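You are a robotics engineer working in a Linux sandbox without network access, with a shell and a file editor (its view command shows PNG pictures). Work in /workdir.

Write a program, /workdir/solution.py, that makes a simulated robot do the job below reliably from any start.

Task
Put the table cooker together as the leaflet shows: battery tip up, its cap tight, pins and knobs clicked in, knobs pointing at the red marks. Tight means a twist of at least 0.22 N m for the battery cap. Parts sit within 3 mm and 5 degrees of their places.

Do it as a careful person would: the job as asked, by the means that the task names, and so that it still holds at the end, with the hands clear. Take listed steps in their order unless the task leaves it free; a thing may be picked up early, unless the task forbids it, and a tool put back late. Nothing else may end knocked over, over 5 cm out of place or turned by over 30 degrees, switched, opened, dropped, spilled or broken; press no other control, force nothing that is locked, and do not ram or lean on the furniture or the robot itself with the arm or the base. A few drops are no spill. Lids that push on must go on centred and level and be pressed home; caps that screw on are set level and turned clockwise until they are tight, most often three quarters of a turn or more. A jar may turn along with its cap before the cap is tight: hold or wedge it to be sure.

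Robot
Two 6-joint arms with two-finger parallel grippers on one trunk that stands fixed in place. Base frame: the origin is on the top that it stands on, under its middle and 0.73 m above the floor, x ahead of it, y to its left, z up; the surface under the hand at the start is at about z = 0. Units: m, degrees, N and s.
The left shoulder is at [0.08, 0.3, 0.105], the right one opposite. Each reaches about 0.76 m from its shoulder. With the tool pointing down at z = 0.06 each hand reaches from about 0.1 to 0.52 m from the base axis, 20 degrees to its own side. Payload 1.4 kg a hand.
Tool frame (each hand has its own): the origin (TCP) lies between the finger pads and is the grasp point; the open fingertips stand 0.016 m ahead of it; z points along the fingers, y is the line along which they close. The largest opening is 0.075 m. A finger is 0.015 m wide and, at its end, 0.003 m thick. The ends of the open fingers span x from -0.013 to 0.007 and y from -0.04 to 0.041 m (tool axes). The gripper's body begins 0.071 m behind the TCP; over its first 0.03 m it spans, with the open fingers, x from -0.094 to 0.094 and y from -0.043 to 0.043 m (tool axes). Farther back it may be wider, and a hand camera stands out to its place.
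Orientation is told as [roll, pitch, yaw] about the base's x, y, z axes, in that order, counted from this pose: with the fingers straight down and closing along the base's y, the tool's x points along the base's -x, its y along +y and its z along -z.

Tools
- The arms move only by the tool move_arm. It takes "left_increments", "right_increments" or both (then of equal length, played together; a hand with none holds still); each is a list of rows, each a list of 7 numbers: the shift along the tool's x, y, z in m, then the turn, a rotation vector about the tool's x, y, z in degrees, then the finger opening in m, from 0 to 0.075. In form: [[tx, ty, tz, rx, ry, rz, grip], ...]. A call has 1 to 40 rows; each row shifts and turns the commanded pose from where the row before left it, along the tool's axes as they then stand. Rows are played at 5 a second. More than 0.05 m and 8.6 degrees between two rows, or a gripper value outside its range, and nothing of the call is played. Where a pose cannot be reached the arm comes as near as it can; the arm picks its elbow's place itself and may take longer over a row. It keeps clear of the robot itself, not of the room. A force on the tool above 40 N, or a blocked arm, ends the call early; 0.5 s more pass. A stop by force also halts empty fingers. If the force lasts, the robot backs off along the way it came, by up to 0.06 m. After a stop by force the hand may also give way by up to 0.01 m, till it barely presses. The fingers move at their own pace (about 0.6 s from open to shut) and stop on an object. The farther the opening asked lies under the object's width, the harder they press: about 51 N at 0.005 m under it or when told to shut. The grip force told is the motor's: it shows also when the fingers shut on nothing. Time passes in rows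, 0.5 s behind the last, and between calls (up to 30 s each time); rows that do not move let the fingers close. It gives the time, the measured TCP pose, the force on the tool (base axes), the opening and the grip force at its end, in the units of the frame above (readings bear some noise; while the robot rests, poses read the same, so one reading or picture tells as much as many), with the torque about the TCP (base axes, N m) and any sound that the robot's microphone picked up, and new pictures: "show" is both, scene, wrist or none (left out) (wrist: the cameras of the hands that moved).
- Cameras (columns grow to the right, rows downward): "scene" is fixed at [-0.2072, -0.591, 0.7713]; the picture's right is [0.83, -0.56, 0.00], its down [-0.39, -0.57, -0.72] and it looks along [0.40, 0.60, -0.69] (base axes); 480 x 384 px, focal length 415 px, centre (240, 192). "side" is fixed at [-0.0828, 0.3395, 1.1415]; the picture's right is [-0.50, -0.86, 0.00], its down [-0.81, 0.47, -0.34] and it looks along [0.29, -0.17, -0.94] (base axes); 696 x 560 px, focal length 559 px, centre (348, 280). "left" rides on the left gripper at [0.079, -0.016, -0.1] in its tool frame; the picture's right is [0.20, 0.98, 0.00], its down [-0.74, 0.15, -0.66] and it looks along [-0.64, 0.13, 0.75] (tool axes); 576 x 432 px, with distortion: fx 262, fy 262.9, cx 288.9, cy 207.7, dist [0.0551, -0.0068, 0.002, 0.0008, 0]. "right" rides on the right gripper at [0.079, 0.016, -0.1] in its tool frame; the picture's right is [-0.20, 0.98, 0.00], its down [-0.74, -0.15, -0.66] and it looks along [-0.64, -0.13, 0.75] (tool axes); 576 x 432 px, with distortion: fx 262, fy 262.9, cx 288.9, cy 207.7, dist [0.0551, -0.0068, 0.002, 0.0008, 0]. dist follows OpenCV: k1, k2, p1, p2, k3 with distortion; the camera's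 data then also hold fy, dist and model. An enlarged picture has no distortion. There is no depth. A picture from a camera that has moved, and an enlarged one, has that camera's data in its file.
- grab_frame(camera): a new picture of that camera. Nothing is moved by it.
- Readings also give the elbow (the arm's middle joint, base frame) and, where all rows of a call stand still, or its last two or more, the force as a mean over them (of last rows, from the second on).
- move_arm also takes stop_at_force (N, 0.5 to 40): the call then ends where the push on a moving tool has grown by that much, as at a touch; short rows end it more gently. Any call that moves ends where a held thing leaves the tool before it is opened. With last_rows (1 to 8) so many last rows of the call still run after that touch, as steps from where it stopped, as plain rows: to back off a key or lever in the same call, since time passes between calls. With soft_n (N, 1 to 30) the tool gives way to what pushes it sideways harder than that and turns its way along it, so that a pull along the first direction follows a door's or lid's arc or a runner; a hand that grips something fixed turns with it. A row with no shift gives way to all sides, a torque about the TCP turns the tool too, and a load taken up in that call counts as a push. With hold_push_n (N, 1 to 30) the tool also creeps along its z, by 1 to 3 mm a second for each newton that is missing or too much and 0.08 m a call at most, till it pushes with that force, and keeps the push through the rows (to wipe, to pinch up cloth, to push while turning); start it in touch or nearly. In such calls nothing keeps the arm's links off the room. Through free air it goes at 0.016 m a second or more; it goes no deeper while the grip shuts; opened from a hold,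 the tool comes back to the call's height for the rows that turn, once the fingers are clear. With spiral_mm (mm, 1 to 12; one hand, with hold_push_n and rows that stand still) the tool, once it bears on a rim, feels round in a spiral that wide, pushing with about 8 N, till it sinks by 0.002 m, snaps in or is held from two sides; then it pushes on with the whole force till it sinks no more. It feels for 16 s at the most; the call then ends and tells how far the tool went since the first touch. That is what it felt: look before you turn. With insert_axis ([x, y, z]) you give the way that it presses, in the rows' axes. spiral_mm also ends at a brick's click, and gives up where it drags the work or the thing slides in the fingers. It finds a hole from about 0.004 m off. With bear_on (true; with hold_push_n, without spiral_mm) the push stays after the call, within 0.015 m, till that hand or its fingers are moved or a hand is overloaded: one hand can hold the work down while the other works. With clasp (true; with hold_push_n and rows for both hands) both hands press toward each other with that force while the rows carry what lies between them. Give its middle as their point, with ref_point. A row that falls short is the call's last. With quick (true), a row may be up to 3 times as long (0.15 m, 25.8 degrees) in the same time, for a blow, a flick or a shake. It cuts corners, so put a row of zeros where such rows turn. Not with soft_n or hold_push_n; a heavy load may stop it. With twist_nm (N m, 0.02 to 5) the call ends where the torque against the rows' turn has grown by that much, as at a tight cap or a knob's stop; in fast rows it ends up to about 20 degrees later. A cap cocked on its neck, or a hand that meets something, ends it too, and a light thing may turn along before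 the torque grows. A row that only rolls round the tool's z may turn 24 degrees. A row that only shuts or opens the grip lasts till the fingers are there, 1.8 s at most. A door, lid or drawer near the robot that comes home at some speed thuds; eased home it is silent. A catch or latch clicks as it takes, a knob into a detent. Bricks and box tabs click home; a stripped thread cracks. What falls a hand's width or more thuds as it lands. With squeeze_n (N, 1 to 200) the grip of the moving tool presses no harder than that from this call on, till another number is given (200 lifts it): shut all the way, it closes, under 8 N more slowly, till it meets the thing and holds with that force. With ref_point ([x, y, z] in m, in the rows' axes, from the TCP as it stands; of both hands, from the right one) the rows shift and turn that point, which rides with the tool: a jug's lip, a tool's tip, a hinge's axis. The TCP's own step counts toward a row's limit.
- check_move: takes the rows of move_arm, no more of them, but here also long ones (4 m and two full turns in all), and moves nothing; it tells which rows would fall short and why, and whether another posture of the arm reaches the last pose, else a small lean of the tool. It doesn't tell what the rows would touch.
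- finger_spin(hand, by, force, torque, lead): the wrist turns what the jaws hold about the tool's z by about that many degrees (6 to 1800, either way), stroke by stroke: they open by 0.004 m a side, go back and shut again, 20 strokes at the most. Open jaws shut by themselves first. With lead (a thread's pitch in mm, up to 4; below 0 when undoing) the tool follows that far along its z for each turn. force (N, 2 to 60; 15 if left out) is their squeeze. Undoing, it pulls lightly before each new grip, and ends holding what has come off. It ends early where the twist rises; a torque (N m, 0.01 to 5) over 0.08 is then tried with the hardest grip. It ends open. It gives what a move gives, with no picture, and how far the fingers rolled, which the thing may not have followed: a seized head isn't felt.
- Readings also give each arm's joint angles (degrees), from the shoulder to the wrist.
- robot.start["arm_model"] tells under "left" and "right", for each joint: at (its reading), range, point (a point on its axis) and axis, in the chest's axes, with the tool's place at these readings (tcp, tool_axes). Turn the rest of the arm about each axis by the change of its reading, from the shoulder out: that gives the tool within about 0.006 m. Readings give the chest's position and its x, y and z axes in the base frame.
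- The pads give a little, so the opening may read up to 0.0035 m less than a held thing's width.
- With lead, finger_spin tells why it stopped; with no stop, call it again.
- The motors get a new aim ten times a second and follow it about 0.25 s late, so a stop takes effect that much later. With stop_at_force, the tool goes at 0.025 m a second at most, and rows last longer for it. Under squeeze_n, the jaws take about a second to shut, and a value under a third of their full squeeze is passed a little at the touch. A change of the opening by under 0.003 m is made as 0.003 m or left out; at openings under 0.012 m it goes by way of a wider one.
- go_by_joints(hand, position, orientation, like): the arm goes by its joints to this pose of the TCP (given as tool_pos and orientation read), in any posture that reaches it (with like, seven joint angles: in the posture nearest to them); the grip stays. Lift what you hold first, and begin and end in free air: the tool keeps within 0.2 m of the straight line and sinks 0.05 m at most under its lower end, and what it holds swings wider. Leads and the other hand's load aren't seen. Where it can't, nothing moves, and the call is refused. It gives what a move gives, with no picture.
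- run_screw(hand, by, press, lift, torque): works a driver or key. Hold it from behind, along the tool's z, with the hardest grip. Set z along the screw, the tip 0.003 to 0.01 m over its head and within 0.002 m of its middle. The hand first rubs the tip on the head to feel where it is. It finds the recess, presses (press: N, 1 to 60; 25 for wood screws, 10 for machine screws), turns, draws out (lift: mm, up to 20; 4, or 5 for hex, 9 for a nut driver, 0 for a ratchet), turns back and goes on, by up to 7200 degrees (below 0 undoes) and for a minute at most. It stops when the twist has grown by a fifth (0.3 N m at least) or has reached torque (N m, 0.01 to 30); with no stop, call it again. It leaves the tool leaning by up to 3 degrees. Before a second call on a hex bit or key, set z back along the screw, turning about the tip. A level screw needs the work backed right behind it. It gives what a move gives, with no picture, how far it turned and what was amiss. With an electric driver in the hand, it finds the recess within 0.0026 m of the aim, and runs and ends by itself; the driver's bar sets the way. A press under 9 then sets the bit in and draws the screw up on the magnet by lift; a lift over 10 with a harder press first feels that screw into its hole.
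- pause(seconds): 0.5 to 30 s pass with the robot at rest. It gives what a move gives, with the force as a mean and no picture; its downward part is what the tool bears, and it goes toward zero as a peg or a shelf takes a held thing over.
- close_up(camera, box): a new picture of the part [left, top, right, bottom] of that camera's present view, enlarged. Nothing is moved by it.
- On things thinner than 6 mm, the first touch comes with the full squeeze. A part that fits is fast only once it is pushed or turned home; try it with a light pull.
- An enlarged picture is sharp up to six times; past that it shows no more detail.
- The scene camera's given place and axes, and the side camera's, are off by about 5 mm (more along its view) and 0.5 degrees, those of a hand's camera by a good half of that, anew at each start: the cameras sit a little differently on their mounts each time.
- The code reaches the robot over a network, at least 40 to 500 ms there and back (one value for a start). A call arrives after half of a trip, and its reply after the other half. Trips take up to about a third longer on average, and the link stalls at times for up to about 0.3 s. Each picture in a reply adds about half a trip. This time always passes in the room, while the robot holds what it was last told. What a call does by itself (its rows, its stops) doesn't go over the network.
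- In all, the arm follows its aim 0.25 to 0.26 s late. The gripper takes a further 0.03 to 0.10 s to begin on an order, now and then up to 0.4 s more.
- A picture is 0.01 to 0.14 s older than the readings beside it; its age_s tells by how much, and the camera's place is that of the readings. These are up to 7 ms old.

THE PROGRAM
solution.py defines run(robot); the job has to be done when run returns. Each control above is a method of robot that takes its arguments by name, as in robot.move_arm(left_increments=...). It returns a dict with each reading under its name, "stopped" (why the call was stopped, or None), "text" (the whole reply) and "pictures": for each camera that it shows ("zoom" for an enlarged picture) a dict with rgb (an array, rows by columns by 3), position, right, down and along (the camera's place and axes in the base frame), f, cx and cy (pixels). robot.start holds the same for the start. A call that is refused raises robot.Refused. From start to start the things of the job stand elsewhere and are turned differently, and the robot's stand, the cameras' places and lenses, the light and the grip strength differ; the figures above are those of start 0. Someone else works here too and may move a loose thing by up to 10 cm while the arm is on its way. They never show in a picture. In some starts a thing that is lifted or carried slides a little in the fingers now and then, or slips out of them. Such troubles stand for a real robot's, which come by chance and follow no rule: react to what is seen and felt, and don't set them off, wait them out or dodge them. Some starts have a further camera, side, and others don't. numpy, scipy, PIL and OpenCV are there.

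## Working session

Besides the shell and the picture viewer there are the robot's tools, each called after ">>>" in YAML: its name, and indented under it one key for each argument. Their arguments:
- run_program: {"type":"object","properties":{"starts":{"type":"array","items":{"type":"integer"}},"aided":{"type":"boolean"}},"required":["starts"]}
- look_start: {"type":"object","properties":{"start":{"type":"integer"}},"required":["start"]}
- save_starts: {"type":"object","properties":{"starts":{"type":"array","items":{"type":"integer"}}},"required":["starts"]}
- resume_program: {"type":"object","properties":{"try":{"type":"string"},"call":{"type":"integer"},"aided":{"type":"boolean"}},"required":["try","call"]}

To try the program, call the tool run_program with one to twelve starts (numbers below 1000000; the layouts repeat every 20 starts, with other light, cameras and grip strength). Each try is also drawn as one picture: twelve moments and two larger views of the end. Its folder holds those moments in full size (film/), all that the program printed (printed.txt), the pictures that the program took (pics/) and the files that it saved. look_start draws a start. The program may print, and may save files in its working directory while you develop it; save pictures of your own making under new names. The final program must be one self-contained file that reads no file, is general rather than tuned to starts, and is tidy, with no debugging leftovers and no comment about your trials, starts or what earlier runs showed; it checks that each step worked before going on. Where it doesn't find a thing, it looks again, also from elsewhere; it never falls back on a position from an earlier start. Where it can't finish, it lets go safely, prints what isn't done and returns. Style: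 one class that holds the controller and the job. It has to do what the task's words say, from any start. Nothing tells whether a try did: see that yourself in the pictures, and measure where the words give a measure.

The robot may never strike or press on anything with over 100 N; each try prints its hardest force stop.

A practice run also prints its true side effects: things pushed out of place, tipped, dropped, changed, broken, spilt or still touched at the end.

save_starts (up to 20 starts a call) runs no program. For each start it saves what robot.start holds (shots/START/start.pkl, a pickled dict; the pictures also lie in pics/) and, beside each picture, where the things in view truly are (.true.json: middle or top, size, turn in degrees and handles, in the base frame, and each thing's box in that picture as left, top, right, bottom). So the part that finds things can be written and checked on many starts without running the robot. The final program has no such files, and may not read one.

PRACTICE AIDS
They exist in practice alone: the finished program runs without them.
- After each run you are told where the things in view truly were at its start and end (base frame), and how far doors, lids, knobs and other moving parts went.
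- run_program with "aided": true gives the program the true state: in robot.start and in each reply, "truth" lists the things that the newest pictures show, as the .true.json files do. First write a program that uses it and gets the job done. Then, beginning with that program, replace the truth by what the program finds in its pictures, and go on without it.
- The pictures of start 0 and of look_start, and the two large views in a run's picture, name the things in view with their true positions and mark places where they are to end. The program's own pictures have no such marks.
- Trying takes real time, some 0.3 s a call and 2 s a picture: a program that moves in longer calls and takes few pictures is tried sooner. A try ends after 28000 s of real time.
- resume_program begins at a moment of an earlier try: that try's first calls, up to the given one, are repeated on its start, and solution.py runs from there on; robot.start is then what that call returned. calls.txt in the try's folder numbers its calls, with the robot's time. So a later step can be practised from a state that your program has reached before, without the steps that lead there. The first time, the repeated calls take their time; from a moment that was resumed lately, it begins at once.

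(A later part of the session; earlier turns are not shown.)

```bash
cd /workdir/dev; cat src/9a_plan.py src/6_class.py
```

```text
    # ------------------------------------------------------------ planning

    def site(self, part, T, role, grasps=None):
        """A place where a part is picked up ('source'), put down ('stage') or put in ('seat')."""
        low = apply(T, SKINS[part.kind][:, :3])[:, 2].min()
        rise = FITS[part.kind][0] * MM + .025 - 2.5 * self.daring if role == 'seat' or low > 2 * MM else .04
        poses, grasps, setbacks = symmetries(part.kind, T), grasps or GRASPS[part.kind], 0 if grasps else part.setbacks
        if role == 'stage' and len(poses) > 4:
            poses = poses[::2]
        tools = poses @ np.array([grasp.T for grasp in grasps])[:, None]
        costs, usable = np.full((2, *tools.shape[:2]), np.inf), tools[..., 2, 2] < -.4
        for arm, cost in zip(self.arms, costs):
            U = tools[usable]
            there, *above = self.postures(arm, np.array([U, shift(z=rise) @ U, raised(U, rise)]))[1]
            room = np.minimum(there, np.min(above, 0) + self.daring / (2 * MM) * DEG)
            sight = (U @ arm.mount)[:, :3, 3] - apply(T, middle_of(part.kind))
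            steepness = np.arcsin(sight[:, 2] / norm(sight, axis=1))
            cost[usable] = (np.where(room < 2.5 * DEG, np.inf, np.maximum(1.6 - room / (10 * DEG), 0) ** 2)
                            + np.maximum(2 - steepness / (22 * DEG), 0) ** 2 * (2 if role == 'seat' else .5)
                            + 4 * (1 + U[:, 2, 2]) ** 2)
        costs += (np.array([grasp.cost for grasp in grasps])[:, None] + setbacks) / 2
        return Record(part=part, T=T, role=role, rise=rise, poses=poses, grasps=grasps, tools=tools, costs=costs,
                      checked=np.zeros(costs.shape, bool))

    def check_site(self, site, a, g, every=False):
        """Add the cost of near misses to the best unchecked ways for one arm and grasp; tells if any was due."""
        arm, costs, checked, push = self.arms[a], site.costs[a, g], site.checked[a, g], FITS[site.part.kind][2]
        if checked[costs.argmin()] and not every or costs[~checked].min(initial=np.inf) == np.inf:
            return False
        due = [k for k in np.argsort(costs) if not checked[k] and costs[k] < np.inf][:6]
        tools = raised(site.tools[g, due][:, None], np.array([0, .3, .65, 1]) * site.rise)
        opening = site.grasps[g].opening if site.role == 'source' else site.grasps[g].release
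        costs[due] += self.crowding(arm, tools, opening, site.part)
        if push and site.role == 'seat':
            costs[due] += self.strain(arm, tools[:, 0], push + 3)
        checked[due] = True
        return True

    def strain(self, arm, tools, push):
        """For tool poses, a cost for how far the aim of a push lies past the joints' ends or inside the arm."""
        q = inverse(arm.root, tools)[0]
        aims = q - arm.zero + push * push_lead(arm.root, q, np.zeros(3))
        beyond = np.maximum(aims - JOINT_MAX, JOINT_MIN - aims).max(1)
        inside_arm = -own_gap(links(arm.root, aims))
        return np.maximum(beyond / (3 * DEG), 0) ** 2 + np.maximum(inside_arm / (5 * MM), 0) ** 2

    def crowding(self, arm, tools, opening, part):
        """For rows of tool poses, a cost for how near hand and arm come to anything but the part."""
        other, fingers = self.other(arm), 2 * len(FINGER_BALLS)
        reading, other.reading = other.reading, other.park - other.zero
        gap, height = self.gaps(arm, inverse(arm.root, tools.reshape(-1, 4, 4))[0], opening, skip=[part])
        other.reading = reading
        tips, rest, low, high = [values.reshape(len(tools), -1).min(1) for values in (
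            gap[:, :fingers], gap[:, fingers:], height[:, :fingers], height[:, fingers:])]
        rest = np.minimum(rest, high)
        cost = (np.maximum(1 - tips / .008, 0) ** 2 * 2 + np.maximum(1 - rest / .025, 0) ** 2 * 3
                + np.maximum(.5 - low / MM, 0) ** 2)
        return np.where(np.minimum.reduce([tips, rest - 2 * MM, low + 1.5 * MM]) > -self.daring, cost, np.inf)

    def stages(self, part, grasps=None):
        """Free places to put a part down on its way; for a pot rest, slots of the rack and the guard."""
        if part.kind != 'pot rest':
            return self.spots(part, grasps)
        guard = any(other.kind == 'wind guard' and other.done for other in self.parts)
        slots = [self.cooker.T @ other.seat for other in self.parts if other.kind == part.kind and guard]
        return [self.site(part, T @ R, 'seat', grasps) for T in [*(self.rack.T @ RACK_SLOTS), *slots]
                for R in HALF_TURNS if all(norm((T - thing.T)[:3, 3]) > .015 for thing in self.things())]

    def spots(self, part, grasps=None):
        """Free places to lay a part down."""
        spots = grid((.06, .56), (-.38, .7), .02, 5 * MM).reshape(-1, 3)
        radius = max(apply(lying_poses(part.kind)[0], SKINS[part.kind][:, :3])[:, :2].max(), .02)
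        room = np.minimum(self.room_at(spots, [part]), ball_gap(np.c_[spots, 0 * spots[:, 0]], POLE)) - radius
        poses = [T for T in lying_poses(part.kind) if part.kind not in PINS or abs(T[2, 2]) < .1]
        poses = poses[::5] if part.kind in KNOBS else poses[::2] if part.kind == 'wind guard' else poses
        places = [shift(x, y) @ poses[self.random.integers(len(poses))]
                  for x, y, _ in self.random.choice(spots[room > .018], 300)]
        if part.kind in PINS:
            places += [self.cooker.T @ shift(x * MM, y * MM, TOP * MM) @ T for x, y in LEDGES for T in poses]
        return [self.site(part, T, 'stage', grasps) for T in places]

    def best_move(self, source, target, limit=np.inf):
        """The cheapest arm and grasp for a move between two sites, checked as far as needed."""
        while True:
            costs = source.costs.min(2) + target.costs.min(2)
            a, g = np.unravel_index(costs.argmin(), costs.shape)
            if costs[a, g] >= limit:
                return None
            if not (self.check_site(source, a, g) or self.check_site(target, a, g)):
                take, put = [site.poses[site.costs[a, g].argmin()] for site in (source, target)]
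                return Record(cost=costs[a, g], arm=self.arms[a], grasp=source.grasps[g], source=source,
                              target=target, take=take, put=put, final=False, choice=(a, g))

    def relay(self, source, stages, seat=None, limit=np.inf):
        """A good move to one of the stages, counting the move from there on to the seat if one is given."""
        ends = [source, seat] if seat else [source]
        for site in ends:
            for a, g in np.ndindex(site.costs.shape[:2]):
                while self.check_site(site, a, g):
                    pass
        hopes = [sum((end.costs.min(2) + stage.costs.min(2)).min() for end in ends) for stage in stages]
        best = None
        for k in np.argsort(hopes):
            if hopes[k] + len(ends) >= limit:
                break
            onward = self.best_move(stages[k], seat, limit) if seat else Record(cost=0)
            move = onward and self.best_move(source, stages[k], limit - onward.cost)
            if move:
                best, limit = move, move.cost + onward.cost
        return best

    def plan(self, part):
        """The next move toward a part's seat; only if there is no other, one that may graze something."""
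        for self.daring in np.array([0, 2.5, 5]) * MM:
            move = self.next_move(part)
            if move:
                return move
        raise RuntimeError(f'the hands cannot get at the {part.name}')

    def next_move(self, part):
        """A move of a part, or of its twin that is hardest to reach: to its seat, or to where that is easier."""
        place = self.cooker.T @ part.seat
        twins = [twin for twin in self.parts if twin.kind == part.kind and not twin.done and twin.T is not None]
        twins.sort(key=lambda twin: (norm((twin.T - place)[:2, 3]) > .025, twin.T[2, 2] > .99,
                                     -norm((twin.T - self.left.root)[:2, 3])))
        sources = filter(self.can_use, (self.site(twin, twin.T, 'source') for twin in twins))
        source = next(sources, None)
        if source is None:
            return self.clear_way(twins[0])
        seat = self.site(source.part, place, 'seat')
        direct = self.best_move(source, seat)
        if direct:
            direct.final = True
            if direct.cost < DETOUR + 2:
                return direct
        if part.kind == 'pot rest':
            moves = filter(None, (self.shuffle(site, place) for site in [source, *sources]))
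            return (source.T[2, 2] < .99 and (direct or self.stand_up(source))
                    or min(moves, key=lambda move: move.cost, default=None))
        stages = self.stages(source.part)
        return (self.relay(source, stages, seat, direct.cost - DETOUR if direct else np.inf) or direct
                or self.can_use(seat) and self.relay(source, stages))

    def shuffle(self, source, place):
        """The first of the moves that take a pot rest from slot to slot into a seat, with the cost of them all."""
        sites = [self.site(source.part, place, 'seat'), source, *self.stages(source.part)]
        moves = [[self.best_move(start, end) for end in sites] for start in sites]
        costs = np.array([[move.cost + DETOUR if move else 0 for move in row] for row in moves])
        totals, onward = dijkstra(costs, indices=0, return_predecessors=True)
        if onward[1] < 0:
            return None
        return Record(**{**vars(moves[1][onward[1]]), 'cost': totals[1] - DETOUR, 'final': onward[1] == 0})

    def stand_up(self, source):
        """A move that stands a fallen pot rest in a slot, or lays it where that can be done."""
        slots, spots = self.stages(source.part), self.spots(source.part)
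        return self.relay(source, slots) or next(filter(None, (self.relay(source, spots, slot) for slot in slots)), None)

    def choose_seat(self, part):
        """Give a pot rest the free seat that is hardest to fill, while the other slots can still help."""
        rests, self.daring = [rest for rest in self.parts if rest.kind == part.kind and not rest.done], 0
        if len(rests) > 1 and all(rest.T is not None for rest in rests):
            hardest = max(rests, key=lambda rest: getattr(self.next_move(rest), 'cost', np.inf))
            part.seat, hardest.seat = hardest.seat, part.seat

    def can_use(self, site):
        return self.best_move(site, site) is not None

    def clear_way(self, part):
        """A move that takes away a loose part which keeps the hand from another one."""
        loose = [other for other in without(self.things(), [part, self.cooker, self.rack]) if not other.done]
        for other in sorted(loose, key=lambda other: norm((other.T - part.T)[:2, 3]))[:4]:
            T, other.T = other.T, None
            helps, other.T = self.can_use(self.site(part, part.T, 'source')), T
            stages = [stage for stage in self.stages(other) if norm((stage.T - part.T)[:2, 3]) > .18] if helps else []
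            move = stages and self.relay(self.site(other, T, 'source'), stages)
            if move:
                return move
        return None

    def plan_held(self, arm, to_seat):
        """A move for the part in the hand as it really sits there: to its seat, or else to any free place."""
        part, grasps = arm.part, [Record(**{**vars(arm.grasp), 'T': inv(arm.hold)})]
        costs = np.array([[[0 if holder is arm else np.inf]] for holder in self.arms])
        hand = Record(part=part, grasps=grasps, poses=[None], costs=costs, checked=costs >= 0)
        move = to_seat and self.best_move(hand, self.site(part, self.cooker.T @ part.seat, 'seat', grasps))
        if move:
            move.final = True
        move = move or self.relay(hand, self.stages(part, grasps)) or self.relay(hand, self.spots(part, grasps))
        if not move:
            raise RuntimeError(f'there is no place to put the {part.name} down')
        return move

    def plan_turning(self, cap):
        """A move that takes the cap on its neck, with the tool poses in its frame for a long clockwise stroke."""
        site, options, self.daring = self.site(cap, cap.T, 'source'), [], 0
        for a, g in np.ndindex(site.costs.shape[:2]):
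            while self.check_site(site, a, g, every=True):
                pass
            for steps in range(1, 16):
                costs = site.costs[a, g][np.arange(36)[:, None] - np.arange(steps + 1)].max(1) + 40 / steps
                options.append((costs.min(), a, g, costs.argmin(), steps))
        cost, a, g, first, steps = min(options)
        if cost == np.inf:
            raise RuntimeError('the hands have no room to turn the cap')
        arc = turn(2, (first - np.linspace(0, steps, 4 * steps + 1)) * 10 * DEG) @ site.grasps[g].T
        return Record(arm=self.arms[a], grasp=site.grasps[g], source=site, take=site.poses[first], choice=(a, g),
                      arc=arc, stroke=steps * 10 * DEG)

# ---------------------------------------------------------------- the room

CELLS = grid((-.14, .86), (-.6, .92), 5 * MM)
POLE = np.vstack([beads((0, 0, 10), (0, 0, 60), 58), beads((-25, 0, 100), (-160, 0, 640), 34)])
BASE_PLATES = [block(box((22, 98), (y - 103, y + 103), (0, 8)), 'dark') for y in (300, -300)]
PARK = np.radians([15, -30, 95, 80, 0, 0])
DETOUR = 2.5
RECOGNISED = .52
JOINT_WEIGHT = np.array([1, 1, 1, .6, .5, .4])


WALLS = [block(box((0, 2e3), (-3e3, 1e3), (0, 2e3))), block(box((-2e3, 1e3), (0, 2e3), (0, 2e3)))]
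TABLE_DEPTH, LEAFLET_WIDTH = .8, .42


def leaflet_shape(foot, ys):
    """A leaflet and its stand, from the x of its foot and the y of its sides."""
    return block([(foot / MM + x, y / MM, z) for y in ys for x, z in ((0, 0), (149, 257), (160, 257), (170, 0))])


def find_corner(blue, seen):
    """The corner between the front and the left wall, from where the table's hue ends."""
    steps = [(np.roll(blue, -1, k) - np.roll(blue, 1, k)) * np.roll(seen, -1, k) * np.roll(seen, 1, k) for k in (0, 1)]
    places, found = np.arange(.55, .9, MM), []
    for R in turn(2, np.arange(-6, 6, .25) * DEG):
        along = np.moveaxis(CELLS @ R[:3, :3], -1, 0)
        lines = [cv2.GaussianBlur(np.histogram(a, places, weights=np.tanh(step / .08))[0], (1, 0), 1, sigmaY=3).ravel()
                 for a, step in zip(along, steps)]
        found.append((np.max(lines, 1), R @ shift(*places[np.argmax(lines, 1)])))
    strengths, corner = max(found, key=lambda f: f[0].sum())
    return corner if strengths.min() > 3 else None


def find_leaflets(paper, corner, cooker):
    """The leaflet behind the cooker, and whatever hides the front wall's foot at the table's far end."""
    cells, width = grid((-.3, -.05), (-1.4, 0), 5 * MM), round(LEAFLET_WIDTH / (5 * MM))
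    paper = on_chart(paper, apply(corner, cells.reshape(-1, 3))).reshape(cells.shape[:2]).astype(np.float32)
    kernel = np.zeros((11, width + 12), np.float32)
    kernel[:3, 6:-6], kernel[3:, 6:-6], kernel[3:, :6], kernel[3:, -6:] = -1, 3 / 8, -3 / 8, -3 / 8
< truncated lines 249-300 >
...np.zeros(6), grip=OPEN,
                      told_root=SHOULDER[side], root=SHOULDER[side], told_mount=mount, mount=mount,
                      lens=make_view(picture, mount), wood=None,
                      park=PARK * [1 if side == 'left' else -1, 1, 1, 1, 1, 1],
                      part=None, hold=None, anchor=None, grasp=None, barred=[], cooker_sights=[], finger_sights=[])

    # ------------------------------------------------------------ readings and pictures

    def call(self, control, **arguments):
        try:
            reply = getattr(self.robot, control)(**arguments)
        except self.robot.Refused as refusal:
            raise RuntimeError(f'{control} was refused: {refusal}') from None
        if 'left_tool_pos' in reply:
            self.reply = reply
            for arm in self.arms:
                arm.reading = read_joints(reply, arm.side)
        self.snapped |= any(sound in str(reply.get('heard')) for sound in ('snap', 'click'))
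        return reply

    def joints(self, arm):
        return arm.reading + arm.zero

    def tool(self, arm):
        return forward(arm.root, self.joints(arm))

    def opening(self, arm):
        return self.reply[arm.side + '_opening']

    def other(self, arm):
        return self.right if arm is self.left else self.left

    def picture(self, arm, points=None):
        """A view from the hand's camera, enlarged round the points if there are any."""
        if points is None:
            picture = self.call('grab_frame', camera=arm.side)['pictures'][arm.side]
        else:
            size = arm.lens.size
            pixels = np.clip(project(arm.lens, apply(inv(self.tool(arm) @ arm.mount), points)), 0, size)
            half = size * np.clip((np.ptp(pixels, axis=0) / size).max() / 2, 1 / 12, .5)
            middle = np.clip((pixels.min(0) + pixels.max(0)) / 2, half, size - half)
            frame = np.r_[middle - half, middle + half].round().astype(int).tolist()
            picture = self.call('close_up', camera=arm.side, box=frame)['pictures']['zoom']
        arm.reading = inverse(arm.told_root, told_pose(picture) @ inv(arm.told_mount))[0]
        view = make_view(picture, self.tool(arm) @ arm.mount, arm.wood)
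        view.arm, view.reading = arm, arm.reading
        return view

    # ------------------------------------------------------------ what is in the way

    def things(self, skip=()):
        """All that is known to stand on the table or to sit on the cooker."""
        placed = [thing for thing in (self.cooker, self.rack, *self.parts) if thing.T is not None]
        return without(placed, [*skip, *(arm.part for arm in self.arms)])

    def scenery(self, arm, skip=()):
        """Solids and poses of the things, the hand and what it holds."""
        tool = self.tool(arm)
        found = [(SHAPES[thing.kind], thing.T) for thing in self.things(skip)]
        found.append((finger_shapes(self.opening(arm)) + [PALM], tool))
        if arm.part and without([arm.part], skip):
            found.append((SHAPES[arm.part.kind], tool @ arm.hold))
        return found

    def arm_balls(self, arm, q=None):
        frames = links(arm.root, self.joints(arm) if q is None else q)
        return np.concatenate([place_balls(T, balls) for T, balls in zip(frames, LINK_BALLS)], -2)

    def robot_balls(self, arm):
        """The pole and the other arm."""
        other = self.other(arm)
        fingers = place_balls(self.tool(other), np.array([[-.015, 0, -.02, .06]]))
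        return np.vstack([POLE, np.vstack([self.arm_balls(other), fingers]) + [0, 0, 0, .02]])

    def gaps(self, arm, q, opening, load=None, skip=()):
        """For postures and each ball of links, fingers, hand and load: its gap to anything, and its height."""
        frames = links(arm.root, q)
        hand = hand_balls(opening) if load is None else np.vstack([hand_balls(opening), load])
        balls = np.concatenate([place_balls(T, B) for T, B in zip(frames, LINK_BALLS[:-1] + [hand])][:0:-1], 1)
        flat = balls.reshape(-1, 4)
        gap = np.minimum(self.room_at(flat[:, :3], skip) - flat[:, 3], ball_gap(flat, self.robot_balls(arm)))
        gap = gap.reshape(len(q), -1)
        gap[:, -1] = np.minimum(gap[:, -1], own_gap(links(arm.root, q - arm.zero)) + 3 * MM)
        for barred in arm.barred:
            gap[:, -1] = np.minimum(gap[:, -1], .15 * (norm((q - barred) * JOINT_WEIGHT, axis=1) - .2))
        return gap, (balls[..., 2] - balls[..., 3])[:, :-len(LINK_BALLS[1])]

    def clearance(self, arm, q, opening, load=None, skip=()):
        """For each posture, the least gap to anything and the least height over the table."""
        return [values.min(1) for values in self.gaps(arm, q, opening, load, skip)]

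    def room_at(self, points, skip=()):
        """How far points are from the room and from all that stands on the table."""
        gap = np.minimum(distance(self.room.solids, apply(inv(self.room.T), points)), distance(BASE_PLATES, points))
        for thing in self.things(skip):
            span = corners(SHAPES[thing.kind], thing.T)
            away = box_distance(span.min(0), span.max(0), points)
            near = away < np.minimum(gap, .08)
            if near.any():
                away[near] = distance(SHAPES[thing.kind], apply(inv(thing.T), points[near]))
            gap = np.minimum(gap, away)
        if self.clutter is not None:
            gap = np.minimum(gap, np.hypot(on_chart(self.clutter, points), np.maximum(points[:, 2] - .07, 0)))
        return gap

    def load(self, arm):
        return place_balls(arm.hold, SKINS[arm.part.kind]) if arm.part else None

    # ------------------------------------------------------------ moving

    def rows(self, arm, aims):
        """The increments that take the commanded pose through joint postures."""
        poses = forward(arm.told_root, np.vstack([arm.aim, aims]))
        steps = offset(poses[:-1], poses[1:])
        return np.c_[steps[:, :3], steps[:, 3:] / DEG, np.full(len(steps), arm.grip)].tolist()

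    def play(self, arm, aims, **options):
        """Command a row of joint postures; tells whether they all ran."""
        aims = np.clip(aims, JOINT_MIN, JOINT_MAX)
        for first in range(0, len(aims), 40):
            batch = aims[first:first + 40]
            reply = self.call('move_arm', **{arm.side + '_increments': self.rows(arm, batch)}, **options)
            fell_short = 'out of reach' in reply['text']
            arm.aim = arm.reading if reply['stopped'] or fell_short else batch[-1]
            if fell_short:
                self.realign(arm)
            if reply['stopped'] or fell_short and abs(arm.reading - batch[-1]).max() > 5 * DEG:
                return False
        return True

    def in_reach(self, arm, aims):
        """Ask whether the arm would follow postures; the first that it would not is barred from now on."""
        aims = np.array(aims)[np.unique(np.linspace(0, len(aims) - 1, 40).round().astype(int))]
        text = self.call('check_move', **{arm.side + '_increments': self.rows(arm, aims)})['text']
        short = re.search(r'short: row (\d+)', text)
        if short:
            arm.barred.append(aims[int(short[1]) - 1] + arm.zero)
        return not short

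    def realign(self, arm):
        """Give the commanded pose anew as a whole, since increments let it drift."""
        T = forward(arm.told_root, arm.aim)
        angles = Rotation.from_matrix((T @ inv(DOWN))[:3, :3]).as_euler('xyz', degrees=True)
        with suppress(RuntimeError):
            self.call('go_by_joints', hand=arm.side, position=T[:3, 3].tolist(), orientation=angles.tolist(),
                      like=self.reply[arm.side + '_joint angles'])

    def move(self, arm, aims, **options):
        if not self.play(arm, aims, **options):
            raise RuntimeError(f'the {arm.side} arm was held up: {self.reply["stopped"] or "out of reach"}')

    def paced(self, arm, postures):
        """Aims along straight joint paths through true postures, slowing at each."""
        aims = [arm.aim]
        for q in postures:
            end = q - arm.zero + arm.sag
            count = int(1.3 * len(interpolate(aims[-1], end, .04, 7.5 * DEG))) + 1
            pace = np.minimum(np.minimum(np.arange(count) + 1, count - np.arange(count)), max(count / 5, 1))
            aims += list(aims[-1] + (end - aims[-1]) * (np.cumsum(pace) / pace.sum())[:, None])
        return aims[1:]

    def route(self, arm, goal):
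        """Postures on a free way to the goal, the shortest through a lazily checked road map; None if there is none."""
        start, opening, load = self.joints(arm), max(self.opening(arm), arm.grip), self.load(arm)
        ends = np.array([start, goal])
        end_gaps, end_heights = self.clearance(arm, ends, opening, load)
        end_points = forward(arm.root, ends)[:, :3, 3]

        def free(q):
            gap, height = self.clearance(arm, q, opening, load)
            away = norm((forward(arm.root, q)[:, None, :3, 3] - end_points)[..., :2], axis=2)
            return ((gap > np.minimum((end_gaps - 2 * MM - .2 * abs(end_gaps) + .2 * away).min(1), .018))
                    & (height > np.minimum((end_heights - 2 * MM + .6 * away).min(1), self.headroom)))

        nodes, checked = ends, {}
        for scatter in (0, .2, .35, .6, .9, .9):
            if scatter:
                mix = self.random.choice([0, 1, .3, .5, .7], (70, 1))
                fresh = start + mix * (goal - start) + scatter * self.random.normal(size=(70, 6))
                fresh[:, 1:4] += (PARK - fresh)[:, 1:4] * self.random.uniform(0, scatter, (70, 1))
                fresh = np.clip(fresh, JOINT_MIN + 3 * DEG, JOINT_MAX - 3 * DEG)
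                nodes = np.vstack([nodes, fresh[self.well_posed(arm, fresh) & free(fresh)]])
            lengths = norm((nodes[:, None] - nodes) * JOINT_WEIGHT, axis=2) + .15
            for _ in range(120):
                for edge in [edge for edge, ok in checked.items() if not ok]:
                    lengths[edge] = lengths[edge[::-1]] = 0
                before, path = dijkstra(lengths, indices=1, return_predecessors=True)[1], [0]
                if before[0] < 0:
                    break
                while path[-1] != 1:
                    path.append(before[path[-1]])
                for edge in zip(path, path[1:]):
                    if edge not in checked:
                        q = interpolate(*nodes[list(edge)], .012, 6 * DEG)
                        checked[edge] = self.well_posed(arm, q).all() and free(q[::4]).all() and free(q).all()
                    if not checked[edge]:
                        break
                else:
                    return nodes[path[1:]]
        return None

    def lead(self, arm, force):
        """How far the joints must be led for the hand or its load to push straight down."""
        return force * push_lead(arm.root, self.joints(arm), arm.hold[:3, 3] if arm.part else np.zeros(3))

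    def aims_for(self, arm, tools, slack, force=0.):
        """Aims through tool poses, each joint led by a multiple of its dead band that slack gives for the postures."""
        q, room = self.postures(arm, tools)
        if room.min() < -3 * DEG:
            raise RuntimeError(f'the {arm.side} arm does not reach that far')
        aims = q - arm.zero + arm.sag + slack(q) * dead_band(q[-1]) + self.lead(arm, force)
        return np.vstack([interpolate(arm.aim, aims[0], .03, 7 * DEG)[1:-1], aims])

    def sweep(self, arm, tools, force=0., **options):
        """Go smoothly through tool poses, with each joint led ahead of its friction; tells whether all rows ran."""
        def ahead(q):
            pace = np.gradient(q, axis=0)
            return np.tanh(4 * pace / (abs(pace).max(0) + .02 * DEG))
        return self.play(arm, self.aims_for(arm, tools, ahead, force), **options)

    def jiggle(self, arm, tools, sizes, force=0.):
        """Go through tool poses with a slight shake that frees the joints."""
        self.move(arm, self.aims_for(arm, tools, lambda q: shake(sizes), force), quick=True)

    def ease(self, arm, target, speed=.02, rows=11, force=0.):
        """Go straight to a tool pose with a shake that dies away over so many rows."""
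        start = forward(arm.root, arm.aim + arm.zero - arm.sag)
        way = offset(start, target)
        count = int(max(norm(way[:3]) / (.2 * speed), norm(way[3:]) / (2 * DEG))) + 1
        tools = nudge(start, way * np.minimum(np.arange(1, count + rows + 2) / count, 1)[:, None])
        self.jiggle(arm, tools, np.r_[np.full(count, 2.5), np.linspace(2.5, 1.1, rows), 0], force)

    def settle(self, arm, target, tolerance, tries=3):
        """Bring the tool, or the part in it, to rest within a tolerance, learning how the joints sag."""
        goal, point = inverse(arm.root, target)[0], arm.hold if arm.part else np.eye(4)
        for _ in range(tries):
            self.ease(arm, target, speed=.04)
            error = offset(self.tool(arm) @ point, target @ point)
            miss = ((target - self.tool(arm)) @ point)[:3, 3]
            arm.sag = np.clip(arm.sag + .6 * (goal - self.joints(arm)), -DEG, DEG)
            if max(norm(miss * [1, 1, .4]), .04 * norm(error[3:])) < tolerance:
                break
        return error

    def set_grip(self, arm, opening):
        arm.grip = opening
        self.move(arm, [arm.aim])

    def well_posed(self, arm, q):
        """Which postures the arm will really take when it is told their tool poses."""
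        again, room = inverse(arm.root, forward(arm.root, q))
        return (room > -4 * DEG) & (abs(again - q).max(-1) < 1e-4)

    def travel(self, arm, goal, rest=2, beyond=()):
        """Go to a posture with the other arm out of the way; tells whether it and the poses beyond are in reach."""
        self.park(self.other(arm))
        self.realign(arm)
        return self.make_way(arm, goal, rest, [inverse(arm.root, T)[0] - arm.zero for T in beyond])

    def make_way(self, arm, goal, rest=0, beyond=()):
        for _ in range(4):
            postures = self.route(arm, goal)
            if postures is None:
                break
            aims = self.paced(arm, postures)
            if self.in_reach(arm, [*aims, *beyond]):
                self.move(arm, aims + aims[-1:] * rest)
                return True
            if norm((arm.barred[-1] - goal) * JOINT_WEIGHT) < .25:
                break
        return False

    def parked(self, arm):
        return abs(self.joints(arm) - arm.park).max() < 6 * DEG

    def park(self, arm):
        if not (self.parked(arm) or self.make_way(arm, arm.park)):
            raise RuntimeError(f'the {arm.side} arm cannot draw back')

    def postures(self, arm, tools):
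        """True joint angles for tool poses, and the room left at the joint limits."""
        q, room = inverse(arm.root, tools)
        return q, np.minimum(room + 3 * DEG, np.minimum(q - arm.zero - JOINT_MIN, JOINT_MAX - q + arm.zero).min(-1))
```

```bash
cd /workdir/dev; cat src/3_shapes.py; cat src/1_base.py | head -80
```

```text
# ---------------------------------------------------------------- the things

TOP, RACK_TOP = 56, 18.7
COPPER_SOCKET, WHITE_SOCKET = (-26, 26), (-26, -26)
NECK, TIMER, GAS = (66.1, -137), (-4, -137), (-62, -137)
LEDGES = [(-76, -96), (-35, -105), (30, -105), (76, -92), (-33, -155), (30, -153), (-77, 70), (77, 70)]


def cooker_shape():
    """Origin on the table under the burner, x toward the gas inlet."""
    solids = [block(slab((-100, 100), (-177, 93), (8, TOP), 14, 1.5), 'light'),
              turned(tube(0, 46, TOP, TOP + 5, 1.55), 'light'),
              turned(tube(0, 6.9, TOP + 5, TOP + 30.8, 1.2), 'brass'),
              turned(tube(17.1, 19.45, TOP, TOP + 9.2, .45), 'dark', NECK)]
    for at, colour in ((COPPER_SOCKET, 'copper'), (WHITE_SOCKET, 'light')):
        solids.append(turned(tube(3.05, 6.95, TOP + 5, TOP + 15, .8, .85), colour, at))
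    for x, y in (TIMER, GAS):
        solids += [turned(tube(0, 11, TOP, TOP + 4, 1), 'light', (x, y)),
                   turned(tube(0, 3.9, TOP + 4, TOP + 21.9, .8), 'brass', (x, y)),
                   patch([(x + 23.1, y), (x + 29.1, y - 4.8), (x + 29.1, y + 4.8)], TOP, 'red')]
    return solids


def guard_shape():
    solids = [turned(tube(66.4, 70.5, 0, 22), 'dark')]
    for T in turn(2, np.arange(4) * np.pi / 2):
        slot = apply(T, box((53.6, 66.2), (-3.35, 3.35), (0, 0)))
        solids += [block(apply(T, box((50, 66.9), (-7.5, 7.5), (0, 22))), 'dark'),
                   patch(slot[:, :2], 22, 'dark')]
    return solids


def rest_shape():
    """Origin under the tenon, x along the arm."""
    side = plate([(-9, 16), (9, 16), (9, 43), (29, 49.2), (29, 56), (-6, 56), (-11, 51)], 3, .6)
    leg, arm = [block(np.vstack(side[i]), 'dark') for i in ([0, 1, 2, 5, 6], [2, 3, 4, 5])]
    tenon = block(np.vstack(plate([(-5, 0), (5, 0), (6, 1), (6, 16.6), (-6, 16.6), (-6, 1)], 3, .6)), 'dark')
    keep_edges(tenon, tenon.edges[:, :2, 2].min(1) < 2 * MM)
    return joined(leg, arm) + [tenon]


def knob_shape(colour):
    """x along the white stripe."""
    return [turned(tube(0, 16, 0, 11.7, .9), colour), turned(tube(0, 15.2, 11.7, 13.7, .5, 0, .5), colour),
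            block(box((-14.8, 14.8), (-4.5, 4.5), (11.6, 26.7), 1.45), colour),
            patch(list(product((2.9, 13.65), (-1.4, 1.4))), 26.7, 'light')]


def pin_shape(colour, tip, length):
    return [turned([(0, 0), (2.2, 0), (3, .8), (3, 9), (0, 9)], None),
            turned(tube(0, 5.5, 9, 29.2, .8, 0, .8), colour), turned(tube(0, tip, 29.2, length), None)]


SHAPES = {
    'cooker': cooker_shape(),
    'rack': [block(slab((-154.7, 79.2), (-47.3, 16.5), (0, RACK_TOP), 5.5, .85), 'brown')],
    'drip pan': [turned([(47.15, 0), (73.1, 0), (73.1, 9.6), (79.5, 18), (78.2, 18), (72.4, 9.6),
                         (72.4, 1.3), (47.15, 1.3)], 'light')],
    'copper pin': pin_shape('copper', 2.4, 36.8),
    'white pin': pin_shape('light', 1, 34.8),
    'burner head': [turned([(7.45, 0), (27, 0), (28, 1), (28, 15), (27, 16), (20, 16), (20, 19.3),
                            (19.3, 20), (17.7, 20), (17, 19.3), (17, 16), (8.45, 16), (7.45, 15)], 'light')],
    'flame ring': [turned(tube(20.3, 28.8, 0, 12, .85, .85, .9), 'brass')],
    'crown': [turned(tube(7.45, 13, 0, 22, .8, .8, .8), 'brass')],
    'ring cover': [turned([(18.5, 5), (28, 5), (29.5, 6.5), (29.5, 10.5), (28, 12), (18.5, 12), (17, 10.5), (17, 6.5)], 'dark'),
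                   turned(tube(17, 19.5, 0, 5), 'dark')],
    'crown cover': [turned(tube(0, 14.5, 6, 14, 1.5, 0, 1.5), 'dark'), turned(tube(0, 6.75, 0, 6), 'dark')],
    'wind guard': guard_shape(),
    'pot rest': rest_shape(),
    'battery': [turned(tube(0, 16.65, 0, 42), 'blue'), turned(tube(0, 16.65, 42, 59, .5), 'brass'),
                turned(tube(0, 4.5, 59, 62), None)],
    'cap': [turned(tube(0, 23.05, 0, 18, .9), 'dark')],
    'collar': [turned(tube(11.55, 22, 0, 8, 1.8), 'light', smooth=(2, 3))],
    'black knob': knob_shape('dark'),
    'red knob': knob_shape('red'),
}
HALF_TURNS = turn(2, np.array([0, np.pi]))
RACK_PITCH = 38 * MM
RACK_SLOTS = shift((np.arange(4) - 1.5) * RACK_PITCH, -1.5 * MM, 4 * MM) @ turn(2, -np.pi / 2)
FULL_RACK = SHAPES['rack'] + [solid for T in RACK_SLOTS for solid in moved(SHAPES['pot rest'], T)]

# The leaflet's steps: each part with its seat on the cooker (x, y, z in mm, and its turn in degrees).
STEPS = [('drip pan', 0, 0, TOP, 0), ('copper pin', *COPPER_SOCKET, 62, 0), ('white pin', *WHITE_SOCKET, 62, 0),
         ('burner head', 0, 0, 61, 0), ('flame ring', 0, 0, 77, 0), ('crown', 0, 0, 77, 0),
         ('ring cover', 0, 0, 84, 0), ('crown cover', 0, 0, 93, 0), ('wind guard', 0, 0, 57.3, 45),
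         *[('pot rest', -60 * np.cos(a * DEG), -60 * np.sin(a * DEG), 64, a) for a in (45, 135, -135, -45)],
         ('battery', *NECK, 13.5, 0), ('cap', *NECK, 64, 0), ('collar', *TIMER, TOP, 0), ('collar', *GAS, TOP, 0),
         ('black knob', *GAS, 64.5, 0), ('red knob', *TIMER, 64.5, 0)]
PINS, KNOBS = ('copper pin', 'white pin'), ('black knob', 'red knob')
LOOSE = ('drip pan', 'wind guard', 'pot rest')
TURN_STEP = {'wind guard': 90, 'pot rest': 360, 'black knob': 360, 'red knob': 360}


def symmetries(kind, T):
    """The poses that leave a part as it is at T."""
    step = TURN_STEP.get(kind, 10)
    return T @ turn(2, np.arange(0, 360, step) * DEG)


def unturned(kind, T, like):
    """The pose T of a round part, turned about its own axis as little as may be from another pose."""
    return T if kind in TURN_STEP else pose((swing(like[:3, 2], T[:3, 2]) @ like)[:3, :3], T[:3, 3])


def apart(kind, A, B, length, angle):
    """Whether two poses of a part differ by more than a length or an angle."""
    middle = pose(p=middle_of(kind))
    error = offset(A @ middle, unturned(kind, B, A) @ middle)
    return norm(error[:3]) > length or norm(error[3:]) > angle


def overlap(first, second):
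    """Whether two things cannot both be where they are said to be; a pin may lie in a part of another colour."""
    kinds = {first.kind, second.kind}
    if kinds & set(PINS) and kinds <= set(LOOKS) and LOOKS[first.kind][0] != LOOKS[second.kind][0]:
        return False
    depths = [distance(SHAPES[a.kind], apply(inv(a.T) @ b.T, middle_of(b.kind)[None]))[0]
              for a, b in ((first, second), (second, first))]
    return min(depths) < -MM or first.kind == second.kind and norm((first.T - second.T)[:3, 3]) < .02


def lying_poses(kind):
    """The ways in which a loose part lies on the table."""
    if kind in PINS:
        heading, slope = np.array(list(product(range(0, 360, 20), (0, 22, -22)))).T * DEG
        return (shift(z=5.5 * MM + abs(slope) * .012) @ turn(2, heading) @ turn(1, np.pi / 2 + slope)
                @ pose(p=-middle_of(kind)))
    if kind == 'pot rest':
        heading, side = np.array(list(product(range(0, 360, 15), (90, -90)))).T * DEG
        return shift(z=3 * MM) @ turn(2, heading) @ turn(0, side) @ pose(p=-middle_of(kind))
    return turn(2, np.arange(0, 360 if kind in KNOBS else 90 if kind == 'wind guard' else 1, 15) * DEG)


def leaning_poses(kind):
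    """The ways in which a fallen part lies, or leans on something."""
    lean, way = np.array([(lean, way) for lean, step in ((0, 360), (20, 60), (40, 36), (60, 30))
                          for way in range(0, 360, step)]).T * DEG
    return np.vstack((turn(2, way) @ turn(0, lean) @ turn(2, -way))[:, None] @ lying_poses(kind))


def look_alikes(kind, T):
    """A pose, and the one end for end if the part looks much the same that way."""
    middle = pose(p=middle_of(kind))
    if kind in KNOBS or kind in PINS and T[2, 2] < .7:
        return [T, T @ middle @ turn(2 if kind in KNOBS else 0, np.pi) @ inv(middle)]
    return [T]


def middle_of(kind):
    return np.mean(bounds(SHAPES[kind]), 0)


def laid_down(kind, T):
    """A measured pose, set right by the table, the rack or the cooker's top if the part lies on it."""
    low, middle = apply(T, SKINS[kind][:, :3])[:, 2].min(), apply(T, middle_of(kind))
    level = (0 if low < 8 * MM else RACK_TOP if low < .04 else TOP) * MM
    up = T[:3, 1] * np.sign(T[2, 1]) if kind == 'pot rest' else T[:3, 2]
    if level and abs(low - level) > 3 * MM or kind not in PINS and up[2] < np.cos(5 * DEG):
        return T
    if kind == 'pot rest':
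        return shift(*middle[:2], level + 3 * MM) @ swing(up, Z) @ pose(T[:3, :3]) @ pose(p=-middle_of(kind))
    if kind not in PINS:
        return upright(T, level)
    heading, slope = np.arctan2(T[1, 2], T[0, 2]), -np.arcsin(T[2, 2])
    if abs(slope) < 8 * DEG:
        middle[2], slope = level + 5.5 * MM, 0
    return pose(p=middle) @ turn(2, heading) @ turn(1, np.pi / 2 + slope) @ pose(p=-middle_of(kind))


# The main colour and the width of each kind of loose part.
LOOKS = {kind: (SHAPES[kind][1 if kind in PINS else 0].colour, np.ptp(bounds(SHAPES[kind]), axis=0)[0])
         for kind, *_ in STEPS if kind != 'pot rest'}

# For each kind: at what heights over its seat it starts to engage and counts as in (mm), and its first push home (N).
FITS = {'drip pan': (15, 4.5, 0), 'copper pin': (9, 10.5, 23), 'white pin': (9, 10.5, 23), 'burner head': (26, 4, 0),
        'flame ring': (4, 2.5, 0), 'crown': (10, 4, 0), 'ring cover': (5, 3, 0), 'crown cover': (6, 3, 0),
        'wind guard': (17, 4.5, 0), 'pot rest': (16, 5, 0), 'battery': (51, 8, 0), 'cap': (2, 3.5, 0),
        'collar': (5, 2.5, 0), 'black knob': (13.5, 9, 28), 'red knob': (13.5, 9, 28)}
CAP_TWIST, CAP_TURNS, CAP_PITCH = .3, 4, 2 * MM

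# For each round kind: the height of the finger tips on it, and its width there (mm).
ROUND_GRIPS = {'burner head': (5, 56), 'flame ring': (2.5, 57.6), 'crown': (14.5, 26), 'ring cover': (6.3, 59),
               'crown cover': (7, 29), 'battery': (51, 33), 'cap': (5, 46), 'collar': (1.3, 44),
               'black knob': (2.5, 32), 'red knob': (2.5, 32)}


def pinch(frame, tilt, width, cost=0., lead=1., gap=9):
    """A grasp that closes along a frame's y with the finger tips at its origin, tilted camera side down."""
    corner = lead * 3.5 * np.clip(tilt / 30, -1, 1)
    rise = bool(lead) * (6.3 - abs(corner)) * np.sin(abs(tilt) * DEG)
    T = frame @ shift(z=rise * MM) @ DOWN @ turn(1, -tilt * DEG) @ shift((.7 - corner) * MM, 0, -16 * MM)
    return Record(T=T, width=width * MM, opening=min((width + 2 * gap) * MM, OPEN), cost=cost,
                  release=max(width + 7, 12.1) * MM)


def across(frame, tilt, depth, width, cost, gap):
    """A grasp from the side on a rod along a frame's z, which the fingers' corners pass by a depth."""
    slant = np.cos(tilt * DEG)
    tips = shift(np.sign(tilt) * (depth - 6.3 * abs(slant)) * MM, 0, -4.5 * slant * MM)
    return pinch(frame @ tips, tilt, width, cost, 0, gap)


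def grasps_of(kind):
    """The ways to hold a part, as tool poses in its frame."""
    tilts = 0, 10, -10, 20, -20, 30, -30, 38, -38, 44, -44, 50
    if kind in ROUND_GRIPS:
        (tips, width), best = ROUND_GRIPS[kind], 15 if kind == 'battery' else 0
        return [pinch(R @ shift(z=tips * MM), tilt, width, ((tilt - best) / 25) ** 2) for tilt in tilts
                for R in turn(2, np.arange(0, 360 if kind in KNOBS else 1, 15) * DEG)]
    if kind == 'drip pan':
        flare = shift(0, 74 * MM, 10.8 * MM) @ turn(0, -27 * DEG)
        return [pinch(flare @ R, tilt, 2.5, (tilt / 20) ** 2, gap=7) for tilt in (0, 12, -12) for R in HALF_TURNS]
    if kind == 'wind guard':
        return [pinch(turn(2, a * DEG) @ shift(0, 68.4 * MM, 15.5 * MM) @ R, tilt, 4.3, (tilt / 25) ** 2, gap=3.9)
                for tilt in tilts for a in (25, 45, 65) for R in HALF_TURNS]
    if kind == 'pot rest':
        return ([pinch(shift(z=32 * MM) @ R, tilt, 6, (tilt / 40) ** 2, gap=7)
                 for tilt in (*range(-40, 51, 10), -5, 5) for R in HALF_TURNS]
                + [across(turn(2, np.pi / 2) @ R @ shift(z=30 * MM), tilt, depth, 18.8, cost, 6) for R in HALF_TURNS
                   for depth, cost in ((6, 8), (1.8, 9)) for tilt in (-40, -45, -50, -55, -70, -90, -110, 70, 90)])
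    length = 2 * middle_of(kind)[2] / MM
    ends = shift(z=length / 2 * MM) @ turn(0, np.pi / 2) @ HALF_TURNS
    return ([across(shift(z=19 * MM), tilt, depth, 11, cost, gap)
             for depth, gap, cost, sizes in ((4.3, 5, 0, (35, 40, 45, 50, 60, 70, 80, 90, 100, 110, 120, 135)),
                                             (2.5, 3.5, 6, (55, 70, 90, 110)))
             for size in sizes for tilt in (size, -size)]
            + [pinch(T @ shift(x * MM, 0, -3.5 * MM), 0, length, 2, gap=6) for x in (-2.5, 2.5) for T in ends])


GRASPS = {kind: grasps_of(kind) for kind in FITS}

# A finger's section at three heights: z, back x, front x, inner face (back, front), thickness.
FINGER = np.array([(16, -7, 5.6, 0, 0, 2.54), (-10.85, -28.3, 6, .4, -.3, 7.1),
                   (-55.5, -72.2, 5.7, 3.9, 2.5, 25.9)])
PALM = block(box((-95, 8), (-45, 45), (-100, -62)))


def finger_shapes(opening):
    """The two fingers in the tool frame."""
    levels = np.array([[(front, b, z), (front, thick, z), (back, a, z), (back, thick * (1 if z > 0 else .8), z)]
                       for z, back, front, a, b, thick in FINGER]) + Y * opening / 2 / MM
    solids = [block(np.vstack(levels[k:k + 2]) * [1, sign, 1], creases=False) for sign in (1, -1) for k in (0, 1)]
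    for s in solids:
        heights = s.edges[:, :2, 2]
        keep_edges(s, (np.ptp(heights, axis=1) > MM) | (heights[:, 0] > 0))
    return solids


def beads(start, end, radius):
    """A row of balls (x, y, z, radius), given in mm."""
    count = int(norm(np.subtract(end, start)) / max(.8 * radius, 3)) + 2
    return np.c_[np.linspace(start, end, count), np.full(count, radius)] * MM


def finger_balls():
    rows = []
    for z in (14.8, 12, 9, 5.5, 2, -2, -7, -13, -20, -28, -37, -47, -57):
        _, back, front, _, inner, outer = [np.interp(-z, -FINGER[:, 0], column) for column in FINGER.T]
        r = (outer - inner) / 2
        rows.append(beads((back + r, inner + r, z), (front - r, inner + r, z), r))
    return np.vstack(rows)


FINGER_BALLS = finger_balls()
LINK_BALLS = [beads((0, 0, -70), (15, 0, 5), 48),
              beads((70, 0, 0), (264, 0, 0), 44),
              np.vstack([beads((0, 0, 0), (40, 0, 50), 42), beads((70, 0, 42), (252, 0, 0), 38)]),
              np.vstack([beads((0, 0, 50), (0, 0, 0), 38), beads((40, 0, 0), (78, 0, 0), 38)]),
              np.vstack([beads((-44, 0, -170), (-44, 0, -115), 36), beads((-10, 0, -150), (75, 0, -125), 16),
                         beads((86, -14, -108), (86, 14, -108), 22)]
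                        + [beads((-80, y, -82), (-8, y, -82), 23) for y in (-27, 0, 27)])]


def hand_balls(opening):
    finger = FINGER_BALLS + [0, opening / 2, 0, 0]
    return np.vstack([finger, finger * [1, -1, 1, 1], LINK_BALLS[-1]])


def skin(solids, step=5 * MM):
    """Balls of no size along the edges of a shape."""
    points = np.vstack([outline(solids, eye, step)[0] for eye in (Z + .01 * X, .01 * X - Z)])
    points = points[np.unique((points / step).round(), axis=0, return_index=True)[1]]
    return np.c_[points, np.zeros(len(points))]


SKINS = {kind: skin(solids) for kind, solids in SHAPES.items()}


def place_balls(T, balls):
    centres = apply(T, balls[:, :3])
    return np.concatenate([centres, np.broadcast_to(balls[:, 3:], centres.shape[:-1] + (1,))], -1)


# What the robot keeps apart by itself: turret, upper arm and forearm on one side, the hand on the other.
INNER_BALLS = [np.array([(14, 33, -108, 46), (14, -33, -108, 46), (23, 0, 0, 42), (3, 0, -32, 42)]) * MM,
               beads((16, 0, 13), (220, 0, 13), 52), LINK_BALLS[2][:-2] - [0, 0, 0, 4 * MM]]
OUTER_BALLS = np.array([(x, sign * y, z, r) for sign in (1, -1) for x, y, z, r in (
    (82, 17, -114, 18), (-2, 52, -60, 13), (-77, 52, -65, 14), (-40, 10, -63, 54), (3, 47, -24, 4),
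    (-12, 39, -149, 24), (-44, 0, -160, 36))]) * MM


def own_gap(frames):
    """For the link frames of postures, the least gap between the hand and the arm's inner links."""
    outer = place_balls(frames[-1], OUTER_BALLS)
    inner = np.concatenate([place_balls(T, balls) for T, balls in zip(frames, INNER_BALLS)], 1)
    gaps = norm(outer[:, :, None, :3] - inner[:, None, :, :3], axis=3) - outer[..., 3:] - inner[:, None, :, 3]
    return gaps.min((1, 2))

"""Put the table cooker together as its leaflet shows.

The hand cameras find the things by colour and measure them by fitting their
edges. Views of the cooker calibrate both arms. Each part is then fetched with
a planned grasp, lined up over its seat, eased in and checked in a picture.
Lengths are in metres and angles in radians; shapes are drawn in millimetres.
"""
import re
from contextlib import suppress
from itertools import product
from types import SimpleNamespace as Record

import cv2
import numpy as np
from scipy.optimize import least_squares
from scipy.sparse.csgraph import dijkstra
from scipy.spatial import ConvexHull, cKDTree
from scipy.spatial.transform import Rotation

MM, DEG = 1e-3, np.pi / 180
X, Y, Z = np.eye(3)
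norm, inv = np.linalg.norm, np.linalg.inv


# ---------------------------------------------------------------- poses

def pose(R=np.eye(3), p=(0, 0, 0)):
    p = np.asarray(p, float)
    T = np.zeros(np.broadcast_shapes(R.shape[:-2], p.shape[:-1]) + (4, 4))
    T[..., :3, :3], T[..., :3, 3], T[..., 3, 3] = R, p, 1
    return T


def shift(x=0, y=0, z=0):
    return pose(p=np.stack(np.broadcast_arrays(x, y, z), -1))


def turn(axis, angle):
    """Rotation about the x, y or z axis (0, 1, 2), as a pose."""
    T = pose(p=np.zeros(np.shape(angle) + (3,)))
    i, j = (axis + 1) % 3, (axis + 2) % 3
    T[..., i, i] = T[..., j, j] = np.cos(angle)
    T[..., j, i], T[..., i, j] = np.sin(angle), -np.sin(angle)
    return T


def apply(T, points):
    return np.asarray(points) @ np.swapaxes(T[..., :3, :3], -1, -2) + (
        T[:3, 3] if T.ndim == 2 else T[..., None, :3, 3])


def nudge(T, step):
    """T moved by a shift and a rotation vector in its own axes."""
    return T @ pose(Rotation.from_rotvec(step[..., 3:]).as_matrix(), step[..., :3])


def offset(A, B):
    """The nudge that takes A to B."""
    D = inv(A) @ B
    return np.concatenate([D[..., :3, 3], Rotation.from_matrix(D[..., :3, :3]).as_rotvec()], -1)


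def swing(a, b):
    """The shortest rotation that takes direction a to direction b."""
    axis = np.cross(a, b)
    angle = np.arctan2(norm(axis), a @ b)
    return pose(Rotation.from_rotvec(axis / (norm(axis) + 1e-12) * angle).as_matrix())


def yaw_of(T):
    return np.arctan2(T[1, 0], T[0, 0])


def upright(T, z=0):
    return shift(T[0, 3], T[1, 3], z) @ turn(2, yaw_of(T))


def raised(tools, height):
    """Tool poses drawn back by a height, as nearly upward as the plane of the fingers allows."""
    up = Z - tools[..., 2:3, 1] * tools[..., :3, 1]
```

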